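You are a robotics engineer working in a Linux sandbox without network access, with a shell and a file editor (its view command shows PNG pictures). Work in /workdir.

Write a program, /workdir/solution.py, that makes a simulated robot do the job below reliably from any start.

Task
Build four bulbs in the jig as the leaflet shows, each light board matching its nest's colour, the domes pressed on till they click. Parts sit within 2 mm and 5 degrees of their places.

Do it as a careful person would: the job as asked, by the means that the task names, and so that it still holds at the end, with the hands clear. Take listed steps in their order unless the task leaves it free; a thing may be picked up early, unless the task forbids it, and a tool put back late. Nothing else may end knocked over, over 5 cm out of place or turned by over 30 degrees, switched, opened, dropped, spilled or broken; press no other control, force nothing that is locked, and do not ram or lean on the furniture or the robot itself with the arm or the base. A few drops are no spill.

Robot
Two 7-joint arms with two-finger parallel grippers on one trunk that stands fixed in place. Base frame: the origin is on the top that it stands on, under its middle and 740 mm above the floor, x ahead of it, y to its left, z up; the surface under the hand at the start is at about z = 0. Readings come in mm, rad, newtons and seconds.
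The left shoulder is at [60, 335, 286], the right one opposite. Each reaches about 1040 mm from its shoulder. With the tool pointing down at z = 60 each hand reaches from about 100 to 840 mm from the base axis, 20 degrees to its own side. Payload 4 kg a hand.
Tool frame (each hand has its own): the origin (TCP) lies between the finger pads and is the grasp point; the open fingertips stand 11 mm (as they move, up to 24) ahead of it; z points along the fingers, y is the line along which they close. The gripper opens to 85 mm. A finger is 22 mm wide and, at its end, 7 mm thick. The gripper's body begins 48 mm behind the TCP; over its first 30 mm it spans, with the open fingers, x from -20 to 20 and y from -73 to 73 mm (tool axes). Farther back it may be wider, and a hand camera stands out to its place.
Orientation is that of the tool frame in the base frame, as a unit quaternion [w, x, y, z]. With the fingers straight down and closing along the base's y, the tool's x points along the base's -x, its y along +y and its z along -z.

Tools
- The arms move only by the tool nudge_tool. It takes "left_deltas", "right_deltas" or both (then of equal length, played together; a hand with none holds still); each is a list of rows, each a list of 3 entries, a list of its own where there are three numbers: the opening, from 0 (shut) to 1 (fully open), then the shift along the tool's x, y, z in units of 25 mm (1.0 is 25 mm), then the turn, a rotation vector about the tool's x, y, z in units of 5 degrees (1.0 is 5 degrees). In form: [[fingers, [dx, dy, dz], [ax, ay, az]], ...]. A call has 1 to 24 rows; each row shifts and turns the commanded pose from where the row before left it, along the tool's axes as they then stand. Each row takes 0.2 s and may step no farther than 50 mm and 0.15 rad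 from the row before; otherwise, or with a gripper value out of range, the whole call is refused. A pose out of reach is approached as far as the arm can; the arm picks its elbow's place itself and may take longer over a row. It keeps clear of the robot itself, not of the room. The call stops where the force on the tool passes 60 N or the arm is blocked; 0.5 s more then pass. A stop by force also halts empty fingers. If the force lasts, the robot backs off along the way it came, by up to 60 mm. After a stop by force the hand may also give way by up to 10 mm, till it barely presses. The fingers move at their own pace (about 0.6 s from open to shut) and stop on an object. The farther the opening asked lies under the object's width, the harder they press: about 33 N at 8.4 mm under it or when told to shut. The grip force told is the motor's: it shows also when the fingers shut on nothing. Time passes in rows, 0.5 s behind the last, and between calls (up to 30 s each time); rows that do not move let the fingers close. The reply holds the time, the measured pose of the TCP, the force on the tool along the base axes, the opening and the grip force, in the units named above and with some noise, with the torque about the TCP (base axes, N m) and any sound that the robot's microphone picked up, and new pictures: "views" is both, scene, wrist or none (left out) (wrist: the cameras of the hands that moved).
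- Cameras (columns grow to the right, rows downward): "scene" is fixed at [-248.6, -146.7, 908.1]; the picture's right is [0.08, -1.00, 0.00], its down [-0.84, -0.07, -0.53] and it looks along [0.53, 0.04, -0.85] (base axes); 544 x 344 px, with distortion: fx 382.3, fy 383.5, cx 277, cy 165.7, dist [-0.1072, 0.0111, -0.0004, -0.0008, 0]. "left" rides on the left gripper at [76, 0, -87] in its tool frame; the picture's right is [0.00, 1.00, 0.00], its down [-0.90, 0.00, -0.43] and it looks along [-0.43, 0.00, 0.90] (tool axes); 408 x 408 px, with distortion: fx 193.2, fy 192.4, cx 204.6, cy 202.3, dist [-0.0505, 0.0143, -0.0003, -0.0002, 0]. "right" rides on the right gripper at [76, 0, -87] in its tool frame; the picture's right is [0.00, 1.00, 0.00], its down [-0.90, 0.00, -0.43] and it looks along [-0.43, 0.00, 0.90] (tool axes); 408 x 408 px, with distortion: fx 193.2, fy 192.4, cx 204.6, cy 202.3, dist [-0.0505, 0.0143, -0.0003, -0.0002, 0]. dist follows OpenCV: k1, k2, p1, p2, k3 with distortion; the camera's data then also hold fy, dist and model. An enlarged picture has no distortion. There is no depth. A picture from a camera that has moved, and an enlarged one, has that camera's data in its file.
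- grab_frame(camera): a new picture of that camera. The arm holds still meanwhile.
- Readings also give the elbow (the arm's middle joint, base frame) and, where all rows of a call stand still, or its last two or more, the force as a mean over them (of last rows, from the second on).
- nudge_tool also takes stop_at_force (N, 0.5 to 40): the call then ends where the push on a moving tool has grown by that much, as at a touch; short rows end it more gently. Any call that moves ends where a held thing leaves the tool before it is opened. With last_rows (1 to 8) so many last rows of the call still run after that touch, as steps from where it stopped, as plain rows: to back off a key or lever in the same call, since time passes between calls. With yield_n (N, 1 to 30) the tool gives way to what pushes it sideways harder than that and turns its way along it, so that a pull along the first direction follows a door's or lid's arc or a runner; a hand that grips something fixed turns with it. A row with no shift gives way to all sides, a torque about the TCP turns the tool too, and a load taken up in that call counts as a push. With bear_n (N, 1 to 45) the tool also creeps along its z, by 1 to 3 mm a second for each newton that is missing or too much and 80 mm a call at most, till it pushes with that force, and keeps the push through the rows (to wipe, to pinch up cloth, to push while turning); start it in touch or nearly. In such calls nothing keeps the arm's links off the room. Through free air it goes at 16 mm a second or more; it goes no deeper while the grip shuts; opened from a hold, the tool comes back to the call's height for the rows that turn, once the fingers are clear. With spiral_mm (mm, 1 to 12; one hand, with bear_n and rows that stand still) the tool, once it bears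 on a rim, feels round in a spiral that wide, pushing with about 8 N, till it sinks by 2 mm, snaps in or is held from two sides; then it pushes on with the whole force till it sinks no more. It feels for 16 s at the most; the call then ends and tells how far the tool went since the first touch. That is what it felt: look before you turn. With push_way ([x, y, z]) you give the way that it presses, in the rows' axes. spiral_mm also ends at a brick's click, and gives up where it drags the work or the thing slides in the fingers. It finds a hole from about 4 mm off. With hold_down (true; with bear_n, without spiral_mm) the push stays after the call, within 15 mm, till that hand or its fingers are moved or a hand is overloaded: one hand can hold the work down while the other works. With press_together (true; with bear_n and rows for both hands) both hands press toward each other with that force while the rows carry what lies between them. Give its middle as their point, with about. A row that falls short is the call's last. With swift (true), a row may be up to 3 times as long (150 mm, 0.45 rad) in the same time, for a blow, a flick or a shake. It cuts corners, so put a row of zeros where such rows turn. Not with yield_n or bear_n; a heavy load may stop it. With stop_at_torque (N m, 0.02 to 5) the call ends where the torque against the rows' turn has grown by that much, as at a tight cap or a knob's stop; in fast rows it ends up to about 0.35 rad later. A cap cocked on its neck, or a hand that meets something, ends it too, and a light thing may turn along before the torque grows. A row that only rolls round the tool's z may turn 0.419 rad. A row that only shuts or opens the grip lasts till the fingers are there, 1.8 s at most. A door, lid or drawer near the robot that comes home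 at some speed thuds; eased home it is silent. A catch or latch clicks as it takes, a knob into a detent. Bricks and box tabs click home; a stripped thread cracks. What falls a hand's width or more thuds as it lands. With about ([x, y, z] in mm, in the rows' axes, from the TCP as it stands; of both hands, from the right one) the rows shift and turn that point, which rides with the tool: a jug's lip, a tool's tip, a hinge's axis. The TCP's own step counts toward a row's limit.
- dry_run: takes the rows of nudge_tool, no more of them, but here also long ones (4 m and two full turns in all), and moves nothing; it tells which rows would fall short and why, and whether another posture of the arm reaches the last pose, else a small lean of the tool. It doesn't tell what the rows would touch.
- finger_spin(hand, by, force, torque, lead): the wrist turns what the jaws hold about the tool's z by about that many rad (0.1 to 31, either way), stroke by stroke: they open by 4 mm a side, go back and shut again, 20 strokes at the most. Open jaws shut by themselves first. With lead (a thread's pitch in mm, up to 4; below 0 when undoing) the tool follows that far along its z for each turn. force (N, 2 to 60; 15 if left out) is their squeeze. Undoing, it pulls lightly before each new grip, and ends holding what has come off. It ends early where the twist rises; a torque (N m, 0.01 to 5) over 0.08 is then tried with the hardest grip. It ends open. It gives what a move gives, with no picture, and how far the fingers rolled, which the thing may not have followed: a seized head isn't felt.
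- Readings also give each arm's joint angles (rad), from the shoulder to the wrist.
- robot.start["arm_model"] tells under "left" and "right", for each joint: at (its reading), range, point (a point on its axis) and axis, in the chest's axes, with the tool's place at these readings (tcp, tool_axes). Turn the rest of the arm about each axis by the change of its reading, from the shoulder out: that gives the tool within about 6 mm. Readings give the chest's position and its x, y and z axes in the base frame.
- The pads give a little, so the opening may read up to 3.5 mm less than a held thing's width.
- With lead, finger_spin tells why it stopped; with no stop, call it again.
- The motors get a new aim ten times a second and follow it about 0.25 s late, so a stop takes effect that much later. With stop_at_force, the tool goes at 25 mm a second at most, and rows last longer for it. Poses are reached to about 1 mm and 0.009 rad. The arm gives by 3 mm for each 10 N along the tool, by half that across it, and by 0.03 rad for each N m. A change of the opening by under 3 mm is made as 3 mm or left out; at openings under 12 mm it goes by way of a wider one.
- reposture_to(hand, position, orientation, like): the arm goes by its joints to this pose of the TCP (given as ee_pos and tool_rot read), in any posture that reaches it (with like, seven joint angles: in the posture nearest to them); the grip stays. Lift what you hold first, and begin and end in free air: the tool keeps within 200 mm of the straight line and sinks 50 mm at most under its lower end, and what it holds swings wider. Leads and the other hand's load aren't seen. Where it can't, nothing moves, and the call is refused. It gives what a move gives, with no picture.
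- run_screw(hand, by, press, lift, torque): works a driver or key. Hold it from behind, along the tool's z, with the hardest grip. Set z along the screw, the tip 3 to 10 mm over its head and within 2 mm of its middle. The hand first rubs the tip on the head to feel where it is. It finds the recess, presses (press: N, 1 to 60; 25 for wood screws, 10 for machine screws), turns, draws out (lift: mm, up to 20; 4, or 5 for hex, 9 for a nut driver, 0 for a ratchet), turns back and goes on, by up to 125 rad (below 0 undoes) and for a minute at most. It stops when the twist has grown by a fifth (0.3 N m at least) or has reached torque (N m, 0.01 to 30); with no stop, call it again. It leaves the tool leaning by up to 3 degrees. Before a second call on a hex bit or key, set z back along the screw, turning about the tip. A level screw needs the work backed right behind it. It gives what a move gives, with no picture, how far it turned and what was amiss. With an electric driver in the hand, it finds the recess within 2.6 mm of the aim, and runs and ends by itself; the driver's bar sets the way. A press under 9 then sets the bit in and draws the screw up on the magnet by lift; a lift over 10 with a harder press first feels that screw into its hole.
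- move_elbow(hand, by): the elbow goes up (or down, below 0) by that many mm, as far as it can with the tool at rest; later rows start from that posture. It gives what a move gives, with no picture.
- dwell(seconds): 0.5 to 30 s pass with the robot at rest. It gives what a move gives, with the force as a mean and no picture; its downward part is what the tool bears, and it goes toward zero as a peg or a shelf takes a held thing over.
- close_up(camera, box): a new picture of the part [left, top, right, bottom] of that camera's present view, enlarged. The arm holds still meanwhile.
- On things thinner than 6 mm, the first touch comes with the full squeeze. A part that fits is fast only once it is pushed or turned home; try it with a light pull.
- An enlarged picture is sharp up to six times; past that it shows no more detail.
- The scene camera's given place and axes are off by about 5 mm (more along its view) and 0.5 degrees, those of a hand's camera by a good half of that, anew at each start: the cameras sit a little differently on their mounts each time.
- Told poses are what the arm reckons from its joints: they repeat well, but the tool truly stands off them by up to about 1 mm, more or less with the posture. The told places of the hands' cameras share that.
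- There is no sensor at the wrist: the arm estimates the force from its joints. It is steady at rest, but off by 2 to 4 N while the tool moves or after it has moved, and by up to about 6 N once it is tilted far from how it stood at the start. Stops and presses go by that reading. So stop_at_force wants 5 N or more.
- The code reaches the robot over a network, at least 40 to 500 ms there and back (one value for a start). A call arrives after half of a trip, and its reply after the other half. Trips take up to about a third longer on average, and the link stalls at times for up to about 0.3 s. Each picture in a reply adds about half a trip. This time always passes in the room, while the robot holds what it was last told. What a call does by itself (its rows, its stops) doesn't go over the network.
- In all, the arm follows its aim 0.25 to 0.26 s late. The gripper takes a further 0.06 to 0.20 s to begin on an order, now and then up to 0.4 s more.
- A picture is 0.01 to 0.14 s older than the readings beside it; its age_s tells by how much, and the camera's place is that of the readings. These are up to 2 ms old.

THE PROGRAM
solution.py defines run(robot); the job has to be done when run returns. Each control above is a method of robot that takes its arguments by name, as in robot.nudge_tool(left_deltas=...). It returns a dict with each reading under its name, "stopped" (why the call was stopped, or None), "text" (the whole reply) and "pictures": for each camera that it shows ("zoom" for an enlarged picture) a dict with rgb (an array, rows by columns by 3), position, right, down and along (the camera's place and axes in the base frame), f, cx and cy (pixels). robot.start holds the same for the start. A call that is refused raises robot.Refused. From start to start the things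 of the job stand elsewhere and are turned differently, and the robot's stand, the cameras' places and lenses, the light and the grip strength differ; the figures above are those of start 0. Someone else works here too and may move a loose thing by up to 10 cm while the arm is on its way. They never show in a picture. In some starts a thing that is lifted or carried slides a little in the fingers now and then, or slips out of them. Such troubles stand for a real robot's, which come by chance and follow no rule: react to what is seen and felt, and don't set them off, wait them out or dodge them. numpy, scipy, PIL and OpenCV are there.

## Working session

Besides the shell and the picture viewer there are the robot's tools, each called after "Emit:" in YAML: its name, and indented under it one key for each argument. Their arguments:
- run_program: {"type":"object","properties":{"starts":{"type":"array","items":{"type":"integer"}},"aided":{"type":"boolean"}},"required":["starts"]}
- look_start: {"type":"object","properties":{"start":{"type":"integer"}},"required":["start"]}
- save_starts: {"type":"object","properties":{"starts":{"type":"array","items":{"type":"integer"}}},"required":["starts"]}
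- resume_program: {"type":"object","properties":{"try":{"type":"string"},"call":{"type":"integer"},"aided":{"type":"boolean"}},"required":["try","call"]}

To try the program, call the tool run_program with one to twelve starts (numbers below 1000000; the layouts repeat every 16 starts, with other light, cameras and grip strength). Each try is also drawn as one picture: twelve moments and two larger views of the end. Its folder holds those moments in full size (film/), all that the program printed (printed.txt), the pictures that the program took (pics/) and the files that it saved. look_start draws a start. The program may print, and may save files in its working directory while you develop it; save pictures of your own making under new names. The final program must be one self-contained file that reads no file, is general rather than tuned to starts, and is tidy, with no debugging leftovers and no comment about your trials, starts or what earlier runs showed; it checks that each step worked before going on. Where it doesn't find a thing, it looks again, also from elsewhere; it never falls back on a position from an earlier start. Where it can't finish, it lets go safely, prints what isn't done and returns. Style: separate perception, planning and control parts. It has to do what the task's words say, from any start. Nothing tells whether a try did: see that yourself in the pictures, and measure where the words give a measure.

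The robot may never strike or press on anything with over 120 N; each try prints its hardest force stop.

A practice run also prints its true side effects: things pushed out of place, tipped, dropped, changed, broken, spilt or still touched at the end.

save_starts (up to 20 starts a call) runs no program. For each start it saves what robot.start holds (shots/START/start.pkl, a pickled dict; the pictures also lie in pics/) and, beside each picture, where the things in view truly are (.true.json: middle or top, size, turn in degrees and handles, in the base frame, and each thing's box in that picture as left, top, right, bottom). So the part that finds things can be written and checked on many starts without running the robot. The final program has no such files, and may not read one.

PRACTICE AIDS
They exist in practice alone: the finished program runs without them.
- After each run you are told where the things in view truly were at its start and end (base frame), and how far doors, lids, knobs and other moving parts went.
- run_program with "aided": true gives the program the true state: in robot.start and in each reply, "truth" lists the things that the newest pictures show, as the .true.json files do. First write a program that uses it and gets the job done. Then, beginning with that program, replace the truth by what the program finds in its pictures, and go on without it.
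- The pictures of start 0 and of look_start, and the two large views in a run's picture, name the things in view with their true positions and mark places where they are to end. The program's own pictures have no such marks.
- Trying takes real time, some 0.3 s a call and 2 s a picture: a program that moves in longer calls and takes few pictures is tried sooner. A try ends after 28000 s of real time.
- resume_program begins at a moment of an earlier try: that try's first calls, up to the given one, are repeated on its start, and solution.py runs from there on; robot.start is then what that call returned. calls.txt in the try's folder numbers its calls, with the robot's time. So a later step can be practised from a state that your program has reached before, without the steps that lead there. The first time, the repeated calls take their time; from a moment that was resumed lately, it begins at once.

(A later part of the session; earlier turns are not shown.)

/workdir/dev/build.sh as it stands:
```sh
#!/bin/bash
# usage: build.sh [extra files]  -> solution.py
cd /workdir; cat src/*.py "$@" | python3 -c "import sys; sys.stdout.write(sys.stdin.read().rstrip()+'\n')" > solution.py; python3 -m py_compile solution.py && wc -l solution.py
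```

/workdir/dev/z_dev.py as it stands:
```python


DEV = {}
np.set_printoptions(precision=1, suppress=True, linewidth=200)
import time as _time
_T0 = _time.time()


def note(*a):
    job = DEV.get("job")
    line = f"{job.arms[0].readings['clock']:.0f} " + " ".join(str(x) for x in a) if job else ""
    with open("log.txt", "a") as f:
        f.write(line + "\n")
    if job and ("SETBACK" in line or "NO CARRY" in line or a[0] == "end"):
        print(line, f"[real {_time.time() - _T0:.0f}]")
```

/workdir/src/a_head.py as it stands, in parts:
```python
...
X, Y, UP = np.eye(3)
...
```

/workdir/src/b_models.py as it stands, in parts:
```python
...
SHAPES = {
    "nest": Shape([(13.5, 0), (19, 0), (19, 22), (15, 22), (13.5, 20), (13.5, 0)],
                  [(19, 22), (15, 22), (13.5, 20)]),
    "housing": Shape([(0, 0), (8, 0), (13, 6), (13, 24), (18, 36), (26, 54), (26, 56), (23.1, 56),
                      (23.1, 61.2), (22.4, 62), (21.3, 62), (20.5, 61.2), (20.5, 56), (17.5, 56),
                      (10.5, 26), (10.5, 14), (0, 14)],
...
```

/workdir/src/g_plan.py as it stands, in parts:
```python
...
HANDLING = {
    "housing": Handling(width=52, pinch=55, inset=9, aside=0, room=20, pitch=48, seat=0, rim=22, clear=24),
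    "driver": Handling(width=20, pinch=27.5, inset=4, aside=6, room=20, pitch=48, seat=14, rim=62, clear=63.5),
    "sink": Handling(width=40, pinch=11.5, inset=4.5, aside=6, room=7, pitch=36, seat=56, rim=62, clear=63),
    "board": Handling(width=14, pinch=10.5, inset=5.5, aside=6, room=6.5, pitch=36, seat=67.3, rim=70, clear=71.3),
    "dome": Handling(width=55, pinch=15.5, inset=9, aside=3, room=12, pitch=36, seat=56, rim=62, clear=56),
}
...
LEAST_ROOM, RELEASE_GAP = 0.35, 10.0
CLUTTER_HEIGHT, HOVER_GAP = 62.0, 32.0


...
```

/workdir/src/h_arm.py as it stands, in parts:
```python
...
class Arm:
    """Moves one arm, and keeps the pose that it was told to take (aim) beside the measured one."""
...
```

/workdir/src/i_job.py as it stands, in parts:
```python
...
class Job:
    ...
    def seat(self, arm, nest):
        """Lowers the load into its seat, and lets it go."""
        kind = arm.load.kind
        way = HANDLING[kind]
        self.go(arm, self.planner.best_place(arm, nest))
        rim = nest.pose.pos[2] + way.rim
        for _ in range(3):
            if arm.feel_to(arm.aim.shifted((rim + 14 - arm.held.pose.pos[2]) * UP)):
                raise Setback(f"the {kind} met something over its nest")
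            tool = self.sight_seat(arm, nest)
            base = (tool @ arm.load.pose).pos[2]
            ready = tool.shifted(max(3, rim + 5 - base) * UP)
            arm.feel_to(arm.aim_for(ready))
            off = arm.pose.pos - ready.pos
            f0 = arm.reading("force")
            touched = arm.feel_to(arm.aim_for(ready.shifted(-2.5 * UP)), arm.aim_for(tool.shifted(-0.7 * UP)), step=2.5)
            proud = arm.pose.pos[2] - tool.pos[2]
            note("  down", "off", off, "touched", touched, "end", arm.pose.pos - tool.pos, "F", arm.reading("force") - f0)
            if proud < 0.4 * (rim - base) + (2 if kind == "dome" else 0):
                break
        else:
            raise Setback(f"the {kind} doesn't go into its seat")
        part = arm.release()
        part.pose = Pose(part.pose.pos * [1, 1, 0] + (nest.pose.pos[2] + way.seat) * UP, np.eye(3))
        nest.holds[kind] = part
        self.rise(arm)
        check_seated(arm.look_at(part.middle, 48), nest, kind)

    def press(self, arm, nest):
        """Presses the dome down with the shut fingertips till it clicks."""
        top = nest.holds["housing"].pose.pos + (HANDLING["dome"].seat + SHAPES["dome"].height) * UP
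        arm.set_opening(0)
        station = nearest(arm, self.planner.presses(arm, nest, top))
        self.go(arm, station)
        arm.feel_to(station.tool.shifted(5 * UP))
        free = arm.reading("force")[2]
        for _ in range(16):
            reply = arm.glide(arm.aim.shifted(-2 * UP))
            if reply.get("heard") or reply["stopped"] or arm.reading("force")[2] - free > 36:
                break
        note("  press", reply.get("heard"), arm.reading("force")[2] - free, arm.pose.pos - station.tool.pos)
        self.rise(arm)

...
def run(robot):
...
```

```bash
cd /workdir && ls runs/014_start34 && cat runs/014_start34/log.txt | cut -c1-190
```

```text
calls.txt
film
film.png
log.txt
pics
printed.txt
solution.py
56 calib right [-1.5  3.3  1.4] [ 0.1  0.1 -0. ] 0.2688853924179208 [324.  -56.8  10. ] [ 493.2 -227.1   10. ]
56 stock ['orange', 'orange', 'blue', 'blue'] 
   dome  [ 572.  -274.7   22.2] 0 0.73 
   dome  [ 353.2 -235.7   22.2] 0 0.70 
   dome  [ 731.2 -253.3   22.2] 0 0.68 
   board orange [ 394.7 -346.     6.7] 0 0.59 
   board blue [ 738.7 -493.7    6.7] 0 0.59 
   board blue [ 651.2 -540.     6.7] 0 0.59 
   dome  [ 535.2 -491.9   22.2] 0 0.56 
   board orange [ 677.  -370.1    6.7] 0 0.56 
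   driver  [ 286.2 -133.7   19.5] 0 0.55 
   driver  [ 497.8 -155.4   19.5] 0 0.51 
   driver  [ 73.  -49.7  19.5] 0 0.51 
   sink  [ 248.1 -167.     7. ] 0 0.50 
   housing  [380.9 262.4  31. ] 0 0.50 
   driver  [246.6 -30.3  19.5] 0 0.49 
   housing  [436.4 -85.7  31. ] 0 0.49 
   sink  [ 295.1 -289.2    7. ] 0 0.47 
   housing  [298.2   6.3  31. ] 0 0.46 
   housing  [192.2 264.4  31. ] 0 0.45 
   sink  [ 126.8 -216.4    7. ] 0 0.40 
   sink  [ 202.7 -311.9    7. ] 0 0.40
95 calib left [ 2.4 -1.8  0.3] [0.2 0.1 0. ] 0.2025204757836855 [323.4 -57.9  10. ] [ 492.9 -227.8   10. ]
95 housing [298.2   6.3  31. ] right 0 cost 0.4 lean 0
112   seen [0.1 0.1 0. ] score 0.47
120   grasped width 51.3 force 26 lag [-0.2 -0.3  0.6]
126   held [-1.1  0.   0. ] tilt 0.0 sup 0.53; [-1.8  0.  -0.2] tilt -0.7 sup 0.52;
126   seat [-0.3 -0.9  0. ] sup 0.57 n 129
131   down off [-0.3 -0.2 -0.1] touched False end [0.8 0.2 0.1] F [0.2 0.5 0.6]
134   placed [-0.3 -0.9  0. ] tilt [0. 0.] sup 0.64; [-0.3 -0.7 -0.2] tilt [-0.1 -0.2] sup 0.67;
134 housing [380.9 262.4  31. ] right 3 cost 1.2 lean 12
145   seen [-3.6  0.8  0. ] score 0.23
152   grasped width 50.7 force 26 lag [ 0.7 -0.2  1.3]
162   held [-3.3 -0.4  0.7] tilt 0.0 sup 0.57; [-3.6 -0.4  0.3] tilt -0.5 sup 0.63;
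162   seat [ 0.2 -0.4  0. ] sup 0.67 n 170
167   down off [ 0.1  0.8 -0.2] touched False end [-0.1 -0.   0.3] F [ 1.1 -3.2  0.2]
170   placed [-0.1 -0.1  0. ] tilt [0. 0.] sup 0.76; [0.1 0.4 0. ] tilt [-0.2 -0.4] sup 0.76;
170 housing [192.2 264.4  31. ] right 2 cost 2.7 lean 12
179   seen [-1.1 -0.9  0. ] score 0.51
187   grasped width 51.7 force 33 lag [-0.3 -0.5  0.8]
196   held [-1.8 -0.5  0.4] tilt 0.0 sup 0.57; [-1.8 -0.5 -0.3] tilt -0.3 sup 0.59;
196   seat [-0.5 -0.5  0. ] sup 0.66 n 160
201   down off [ 0.5 -0.  -0.6] touched False end [-0.  -0.   0.4] F [ 0.2 -1.2  1.1]
204   placed [-0.2 -0.4  0. ] tilt [0. 0.] sup 0.66; [1.1 0.6 0.8] tilt [-0.9 -0.7] sup 0.64;
204 housing [436.4 -85.7  31. ] right 1 cost 0.1 lean 0
207   seen [-0.9 -1.2  0. ] score 0.47
214   grasped width 51.3 force 27 lag [0.4 0.2 0.9]
221   held [-0.7 -0.3 -0. ] tilt 0.0 sup 0.51; [ 0.5 -0.3 -0. ] tilt 1.0 sup 0.51;
221   seat [-0.2 -0.6  0. ] sup 0.67 n 149
226   down off [-0.9 -0.5 -0. ] touched False end [ 0.8 -0.4  0.2] F [-2.4 -0.7  0.6]
228   placed [-0.  -0.6  0. ] tilt [0. 0.] sup 0.69; [ 0.1 -0.4 -0. ] tilt [-0.2 -0.3] sup 0.70;
228 driver [ 73.  -49.7  19.5] left 0 cost 4.9 lean 12
249   seen [-0.9 -0.2  0. ] score 0.52
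257   grasped width 19.7 force 34 lag [0.1 0.6 0.8]
262   held [-1.1  0.6  0.2] tilt 0.0 sup 0.46; [-0.9  0.7 -1.1] tilt -2.3 sup 0.59;
262   seat [-0.5  0.8  0. ] sup 0.57 n 328
267   down off [-0.7  0.3 -0.1] touched False end [ 0.7  0.2 -0.5] F [ 0.6 -0.7 -2.9]
270   placed [-0.6 -0.6  0. ] tilt [0. 0.] sup 0.27; [ 0.1 -2.6  4.3] tilt [-1.6 -0.4] sup 0.33;
270 driver [246.1 -29.6  19.5] right 1 cost 1.8 lean 0
287   seen [-0.6 -0.4  0. ] score 0.41
295   grasped width 19.7 force 34 lag [0.4 0.1 1. ]
301   held [-0.6 -0.8  0. ] tilt 0.0 sup 0.41; [-0.4 -0.8 -0.7] tilt -1.1 sup 0.51;
301   seat [-0.   0.1  0. ] sup 0.59 n 294
306   down off [0.  0.2 0.3] touched False end [ 0.  -0.2 -1.1] F [ 0.   1.4 -0.4]
308   placed [-1.4 -1.4  0. ] tilt [0. 0.] sup 0.38; [-0.6 -0.7  1.3] tilt [-1.  -0.6] sup 0.45;
308 driver [ 286.2 -133.7   19.5] right 2 cost 1.4 lean 0
314   seen [-0.2 -0.   0. ] score 0.37
322   grasped width 19.0 force 34 lag [-0.  -0.1  0.9]
327   held [-0.9 -0.   0. ] tilt 0.0 sup 0.47; [-2.  -0.   2.2] tilt -0.3 sup 0.58;
327   seat [0.7 0.2 0. ] sup 0.63 n 313
332   down off [-0.6 -0.3 -0.5] touched False end [ 0.5  0.3 -1.1] F [ 1.5 -1.5 -2. ]
334   placed [-1.  -0.7  0. ] tilt [0. 0.] sup 0.35; [-0.3 -0.2  2.8] tilt [-0.   0.3] sup 0.38;
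334 driver [ 497.8 -155.4   19.5] right 3 cost 1.4 lean 0
338   seen [-1.1  1.   0. ] score 0.46
346   grasped width 19.7 force 34 lag [ 0.  -0.1  1. ]
351   held [-0.9 -1.1  0. ] tilt 0.0 sup 0.51; [-1.  -1.1 -0.3] tilt -1.4 sup 0.58;
351   seat [-0.   0.6  0. ] sup 0.54 n 266
356   down off [-1.  -0.2 -0.5] touched False end [ 0.6 -0.  -0.3] F [ 0.4  1.2 -1.4]
358   placed [-0.9 -1.   0. ] tilt [0. 0.] sup 0.33; [-2.3 -1.7 -4.4] tilt [-0.5 -0.2] sup 0.38;
358 sink [ 245.4 -168.7    7. ] left 0 cost 0.7 lean 0
374   seen [-0.4 -0.8  0. ] score 0.66
382   grasped width 40.1 force 34 lag [-0.   0.   1.2]
388   held [-1.   0.9  0. ] tilt 0.0 sup 0.65; [-1.2  1.  -0.3] tilt -1.7 sup 0.73;
388   seat [-0.3  0.3  0. ] sup 0.52 n 209
391   down off [-0.7  0.6  0.1] touched False end [ 0.2  0.1 -0.8] F [-1.1  2.1  2.1]
393   placed [-0.7 -1.7  0. ] tilt [0. 0.] sup 0.81; [-0.7 -1.7 -0.2] tilt [0.  0.1] sup 0.82;
393 sink [ 295.1 -289.2    7. ] left 2 cost 0.7 lean 0
403   seen [-1.  -0.2  0. ] score 0.77
411   grasped width 39.4 force 33 lag [0.1 0.1 0.8]
417   held [-0.6  0.4  0. ] tilt 0.0 sup 0.63; [-1.1  0.4 -0.2] tilt -1.7 sup 0.73;
417   seat [ 0.1 -0.1  0. ] sup 0.54 n 212
420   down off [-0.3  0.4  0.4] touched False end [ 0.1 -0.1  0. ] F [-0.7 -1.3  3.1]
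423   placed [ 0.1 -1.   0. ] tilt [0. 0.] sup 0.84; [ 0.1 -0.9 -0.1] tilt [-0.1 -0.1] sup 0.84;
423 sink [ 126.8 -216.4    7. ] right 1 cost 2.5 lean 24
441   seen [0.6 0.2 0. ] score 0.53
448 SETBACK the sink isn't in the right hand: the fingers are at 32.3 mm
458 look round [ 127.2 -216.1    0. ] ['sink [ 186.5 -141.2    7. ] 0 0.59', 'sink [ 201.2 -313.6    7. ] 0 0.56']
458 sink [ 186.5 -141.2    7. ] left 1 cost 0.7 lean 0
474   seen [-0.6 -1.2  0. ] score 0.66
482   grasped width 39.4 force 33 lag [-0.1 -0.1 -0.6]
490   held [-1.  -0.1  0. ] tilt 0.0 sup 0.60; [-0.9 -0.1 -1.1] tilt -2.0 sup 0.72;
490   seat [-0.   0.1  0. ] sup 0.52 n 209
493   down off [ 0.8 -0.1 -0.3] touched False end [-0.2 -0.3 -0. ] F [ 0.9 -1.3  2.3]
496   placed [-0.8 -0.5  0. ] tilt [0. 0.] sup 0.76; [-0.7 -0.5 -0.1] tilt [-0.2 -0.1] sup 0.78;
496 sink [ 201.2 -313.6    7. ] right 3 cost 2.6 lean 24
510   seen [-0.3 -0.6  0. ] score 0.45
518   grasped width 39.4 force 33 lag [-0.2  0.   0.1]
525   held [-0.7  0.   0.3] tilt 0.0 sup 0.56; [-0.  -0.  -0.5] tilt -0.1 sup 0.67;
525   seat [ 0.2 -0.5  0. ] sup 0.54 n 262
528   down off [-0.1  0.8 -0.8] touched False end [ 0.2 -0.7  0. ] F [ 0.1 -0.7 -1.1]
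531   placed [ 0.6 -0.2  0. ] tilt [0. 0.] sup 0.82; [0.6 0.2 0.4] tilt [-0.1  0.1] sup 0.84;
531 board [ 394.7 -346.     6.7] right 1 cost 0.3 lean 0
536   seen [-0.5 -0.1  0. ] score 0.69
543   grasped width 13.9 force 24 lag [-0.3  0.3 -0.7]
550   held [-0.9 -0.4 -0. ] tilt 0.0 sup 0.64; [-1.9 -0.3  1.9] tilt -0.1 sup 0.69;
550   seat [0.2 0.4 0. ] sup 0.41 n 182
553   down off [-0.8  0.6  0.3] touched False end [ 0.6 -0.6 -0.4] F [-0.1  1.2 -0.1]
555   placed [0.7 0.2 0. ] tilt [0. 0.] sup 0.62; [ 0.4 -0.7 -1.6] tilt [-0.3  0.4] sup 0.73;
555 board [ 677.  -370.1    6.7] right 0 cost 0.4 lean 0
560   seen [-1.1  0.5  0. ] score 0.63
567   grasped width 13.6 force 25 lag [-0.2 -0.1  1.3]
574   held [ 0.2 -0.4 -0. ] tilt 0.0 sup 0.69; [-0.9 -0.3  2.8] tilt 1.6 sup 0.81;
574   seat [-0.2 -0.4  0. ] sup 0.42 n 187
577   down off [ 0.6 -0.3 -0.2] touched False end [-0.5 -0.2 -0.4] F [-1.7 -0.7 -0.5]
580   placed [-0.5 -0.5  0. ] tilt [0. 0.] sup 0.57; [-1.1 -1.3 -1.9] tilt [ 0.7 -0.1] sup 0.68;
580 board [ 738.7 -493.7    6.7] right 3 cost 0.6 lean 0
587   seen [-0.8  1.3  0. ] score 0.48
594   grasped width 13.6 force 24 lag [-0.4 -0.6  1.3]
603   held [ 0.6 -0.7 -0. ] tilt 0.0 sup 0.58; [ 0.2 -0.8  0.7] tilt 0.2 sup 0.58;
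603   seat [0.1 1.  0. ] sup 0.33 n 149
606   down off [ 0.3  0.  -0.1] touched False end [ 0.   0.1 -0.6] F [ 2.2  0.4 -1. ]
608   placed [0.7 0.1 0. ] tilt [0. 0.] sup 0.58; [0.7 0.1 0.1] tilt [0.1 0.3] sup 0.57;
608 board [ 651.2 -540.     6.7] right 2 cost 0.4 lean 0
613   seen [-0.4  1.1  0. ] score 0.54
620   grasped width 13.6 force 24 lag [0.  0.1 0.6]
627   held [ 0.6 -0.5 -0. ] tilt 0.0 sup 0.57; [-0.5 -0.7  2.5] tilt 1.1 sup 0.69;
627   seat [0.3 0.4 0. ] sup 0.36 n 163
630   down off [ 0.7 -0.5  0. ] touched False end [0.1 0.2 0. ] F [ 1.1 -1.2  1.4]
633   placed [0.9 0.9 0. ] tilt [0. 0.] sup 0.55; [1.2 1.1 0.7] tilt [ 0.2 -0. ] sup 0.54;
633 dome [ 535.2 -491.9   22.2] right 3 cost 0.3 lean 0
639   seen [-0.2  1.   0. ] score 0.71
646   grasped width 52.4 force 19 lag [-0.4 -0.2  1.1]
653   held [-0.3  0.2  0. ] tilt 0.0 sup 0.55; [-2.3 -0.3  3.9] tilt -2.1 sup 0.72;
653   seat [0.  0.6 0. ] sup 0.34 n 51
657   down off [-0.3  0.4  0.2] touched True end [ 0.8 -0.2  3.7] F [-0.6 -1.8  1.9]
660   placed [-0.5  1.5  0. ] tilt [0. 0.] sup 0.41; [ 0.7 -1.1  2.1] tilt [-2.3  5.5] sup 0.74;
672   press snap 20.4 [ 3.3  0.6 -0. ]
673 dome [ 572.  -274.7   22.2] right 2 cost 0.2 lean 0
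677   seen [-1.2  0.9  0. ] score 0.72
688   grasped width 52.7 force 20 lag [0.1 0.2 0.9]
695   held [-0.4  0.   0. ] tilt 0.0 sup 0.49; [-2.6 -0.6  3.8] tilt -3.2 sup 0.78;
695   seat [1.1 0.7 0. ] sup 0.45 n 88
699   down off [ 0.1 -0.7  0.4] touched True end [-0.4  0.1  5.2] F [ 1.2 -0.9  1. ]
700   held [-0.1 -0.1  0. ] tilt 0.0 sup 0.51; [-2.1 -0.5  3.7] tilt -3.1 sup 0.69;
700   seat [0.5 0.8 0. ] sup 0.36 n 60
703   down off [ 0.4  0.4 -1.2] touched True end [0.5 0.4 3.9] F [ 1.7 -2.1  1. ]
706   placed [-0.4  1.3  0. ] tilt [0. 0.] sup 0.40; [ 1.  -1.9  2.4] tilt [-2.6  6.6] sup 0.79;
718   press snap 21.5 [3.3 1.3 0.1]
720 dome [ 353.2 -235.7   22.2] right 1 cost 0.1 lean 0
723   seen [-0.8  1.4  0. ] score 0.71
733   grasped width 52.4 force 19 lag [-0.4 -0.2  0.5]
740   held [-0.4  0.   0. ] tilt 0.0 sup 0.49; [-1.1 -0.1  1.1] tilt -1.7 sup 0.55;
740   seat [-0.5  1.   0. ] sup 0.48 n 73
744   down off [-0.2  0.4  0.1] touched True end [ 0.6 -0.2  3.6] F [-0.5 -1.3 -1.1]
747   placed [-1.1  0.6  0. ] tilt [0. 0.] sup 0.39; [-0.5 -0.1  2.4] tilt [1.9 0.4] sup 0.73;
758   press snap 16.6 [ 1.9  1.2 -0.1]
760 dome [ 731.2 -253.3   22.2] right 0 cost 0.5 lean 0
767   seen [-0.9  0.4  0. ] score 0.68
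774   grasped width 52.7 force 20 lag [-0.4  0.2  1. ]
785   held [-0.1 -0.2 -0. ] tilt 0.0 sup 0.63; [-0.6 -0.1  0.7] tilt -1.1 sup 0.62;
785   seat [0.3 0.3 0. ] sup 0.45 n 76
789   down off [-0.6  0.4 -0.3] touched True end [0.5 0.1 4.3] F [-0.1 -1.3  0.8]
792   placed [0.9 0.6 0. ] tilt [0. 0.] sup 0.45; [0.3 0.2 2. ] tilt [-1.1 -1.8] sup 0.79;
803   press snap 17.2 [1.6 1.9 0.1]
810 end [['housing', 'driver', 'sink', 'board', 'dome'], ['housing', 'driver', 'sink', 'board', 'dome'], ['housing', 'driver', 'sink', 'board', 'dome'], ['housing', 'driver', 'sink', 'board'
```

View /workdir/runs/014_start34/film.png

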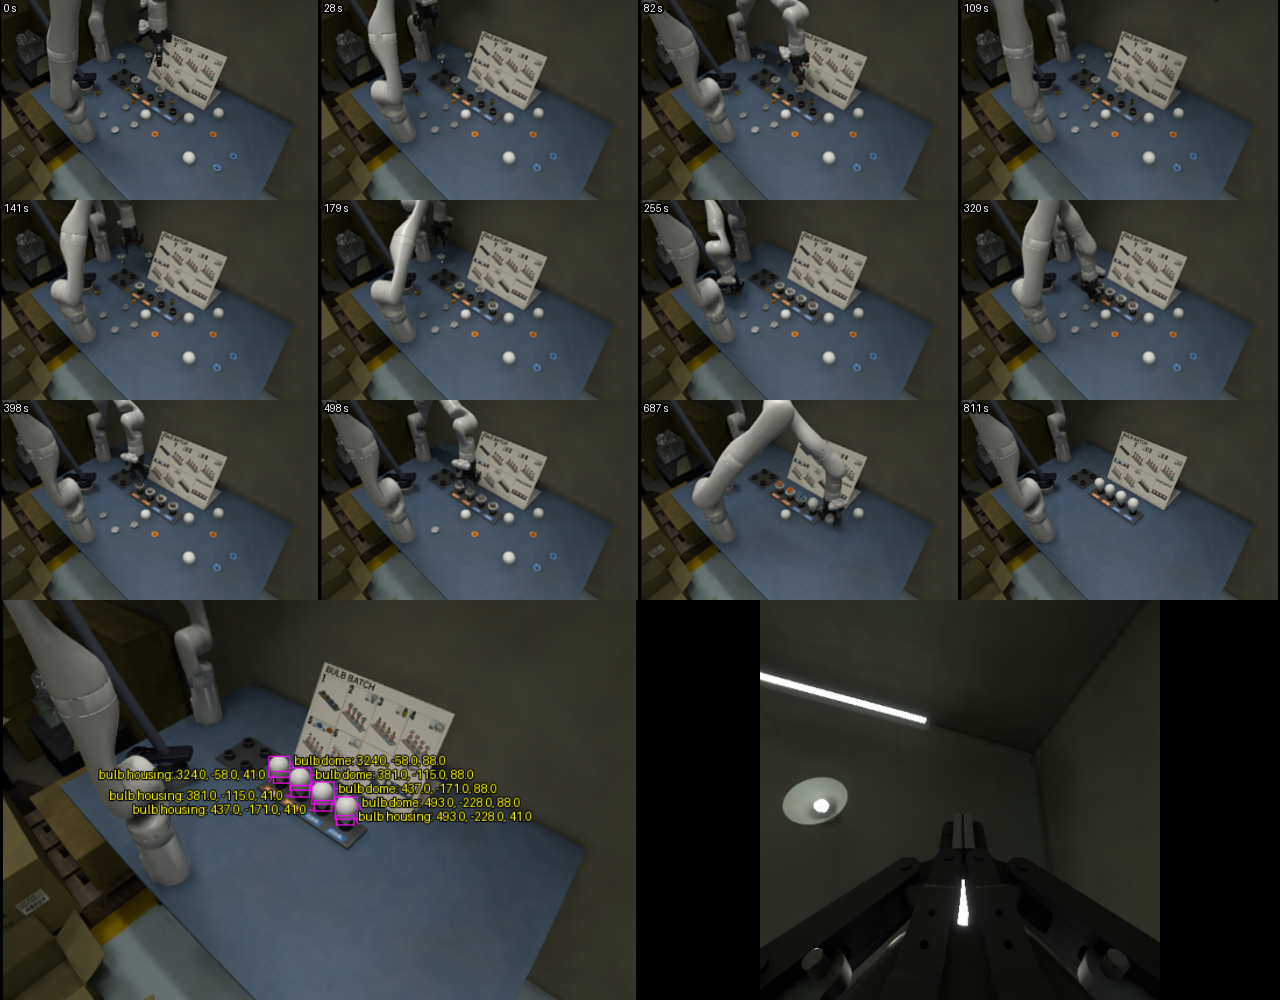

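```bash
cd /workdir && cat >> dev/z_dev.py <<'E'


import pickle as _pickle
_picture = Arm.picture
_count = [0]


def _logged_picture(self, box):
    view = _picture(self, box)
    _count[0] += 1
    pack = lambda p: p and (p.pos.copy(), p.rot.copy())
    part = lambda p: p and (p.kind, pack(p.pose), p.colour, p.score)
    b = DEV["job"].bench
    with open("views.pkl", "ab") as f:
        _pickle.dump(dict(n=_count[0], clock=self.readings["clock"], side=self.side, tool=pack(self.pose), width=self.width,
                          correction=pack(self.correction), tint=self.tint, load=part(self.load), told=pack(view.told),
                          parts=[part(p) for p in b.parts], top=b.top,
                          fixed={n: pack(getattr(b, n)) for n in ("leaflet", "wall", "jig", "tray")},
                          nests=[(pack(n.pose), n.colour, [part(p) for p in n.holds.values()]) for n in b.nests]), f)
    note(f"  pic {_count[0]}")
    return view


Arm.picture = _logged_picture
E
python3 - <<'E'
p='/workdir/src/g_plan.py'; s=open(p).read()
s=s.replace("pitch=36, seat=56, rim=62, clear=56)","pitch=36, seat=58, rim=62, clear=56)")
s=s.replace('CLUTTER_HEIGHT, HOVER_GAP = 62.0, 32.0','CLUTTER_HEIGHT, HOVER_GAP = 62.0, 32.0\nSNAP_TRAVEL = 2.0')
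open(p,'w').write(s)
p='/workdir/src/i_job.py'; s=open(p).read()
s=s.replace('''(HANDLING["dome"].seat + SHAPES["dome"].height) * UP''','''(HANDLING["dome"].seat - SNAP_TRAVEL + SHAPES["dome"].height) * UP''')
s=s.replace('''0.4 * (rim - base) + (2 if kind == "dome" else 0):''','''0.4 * (rim - base) + 1 or not touched:''')
open(p,'w').write(s)
E
dev/build.sh dev/z_dev.py; ls runs/014_start34/pics | head -5; ls runs/014_start34/pics | wc -l; du -sh runs/014_start34; df -h /workdir | tail -1
```

```text
1811 solution.py
000_left.json
000_left.png
000_right.json
000_right.png
000_scene.json
160
24M	runs/014_start34
/dev/vda        252G  1.6G   80G   2% /
```

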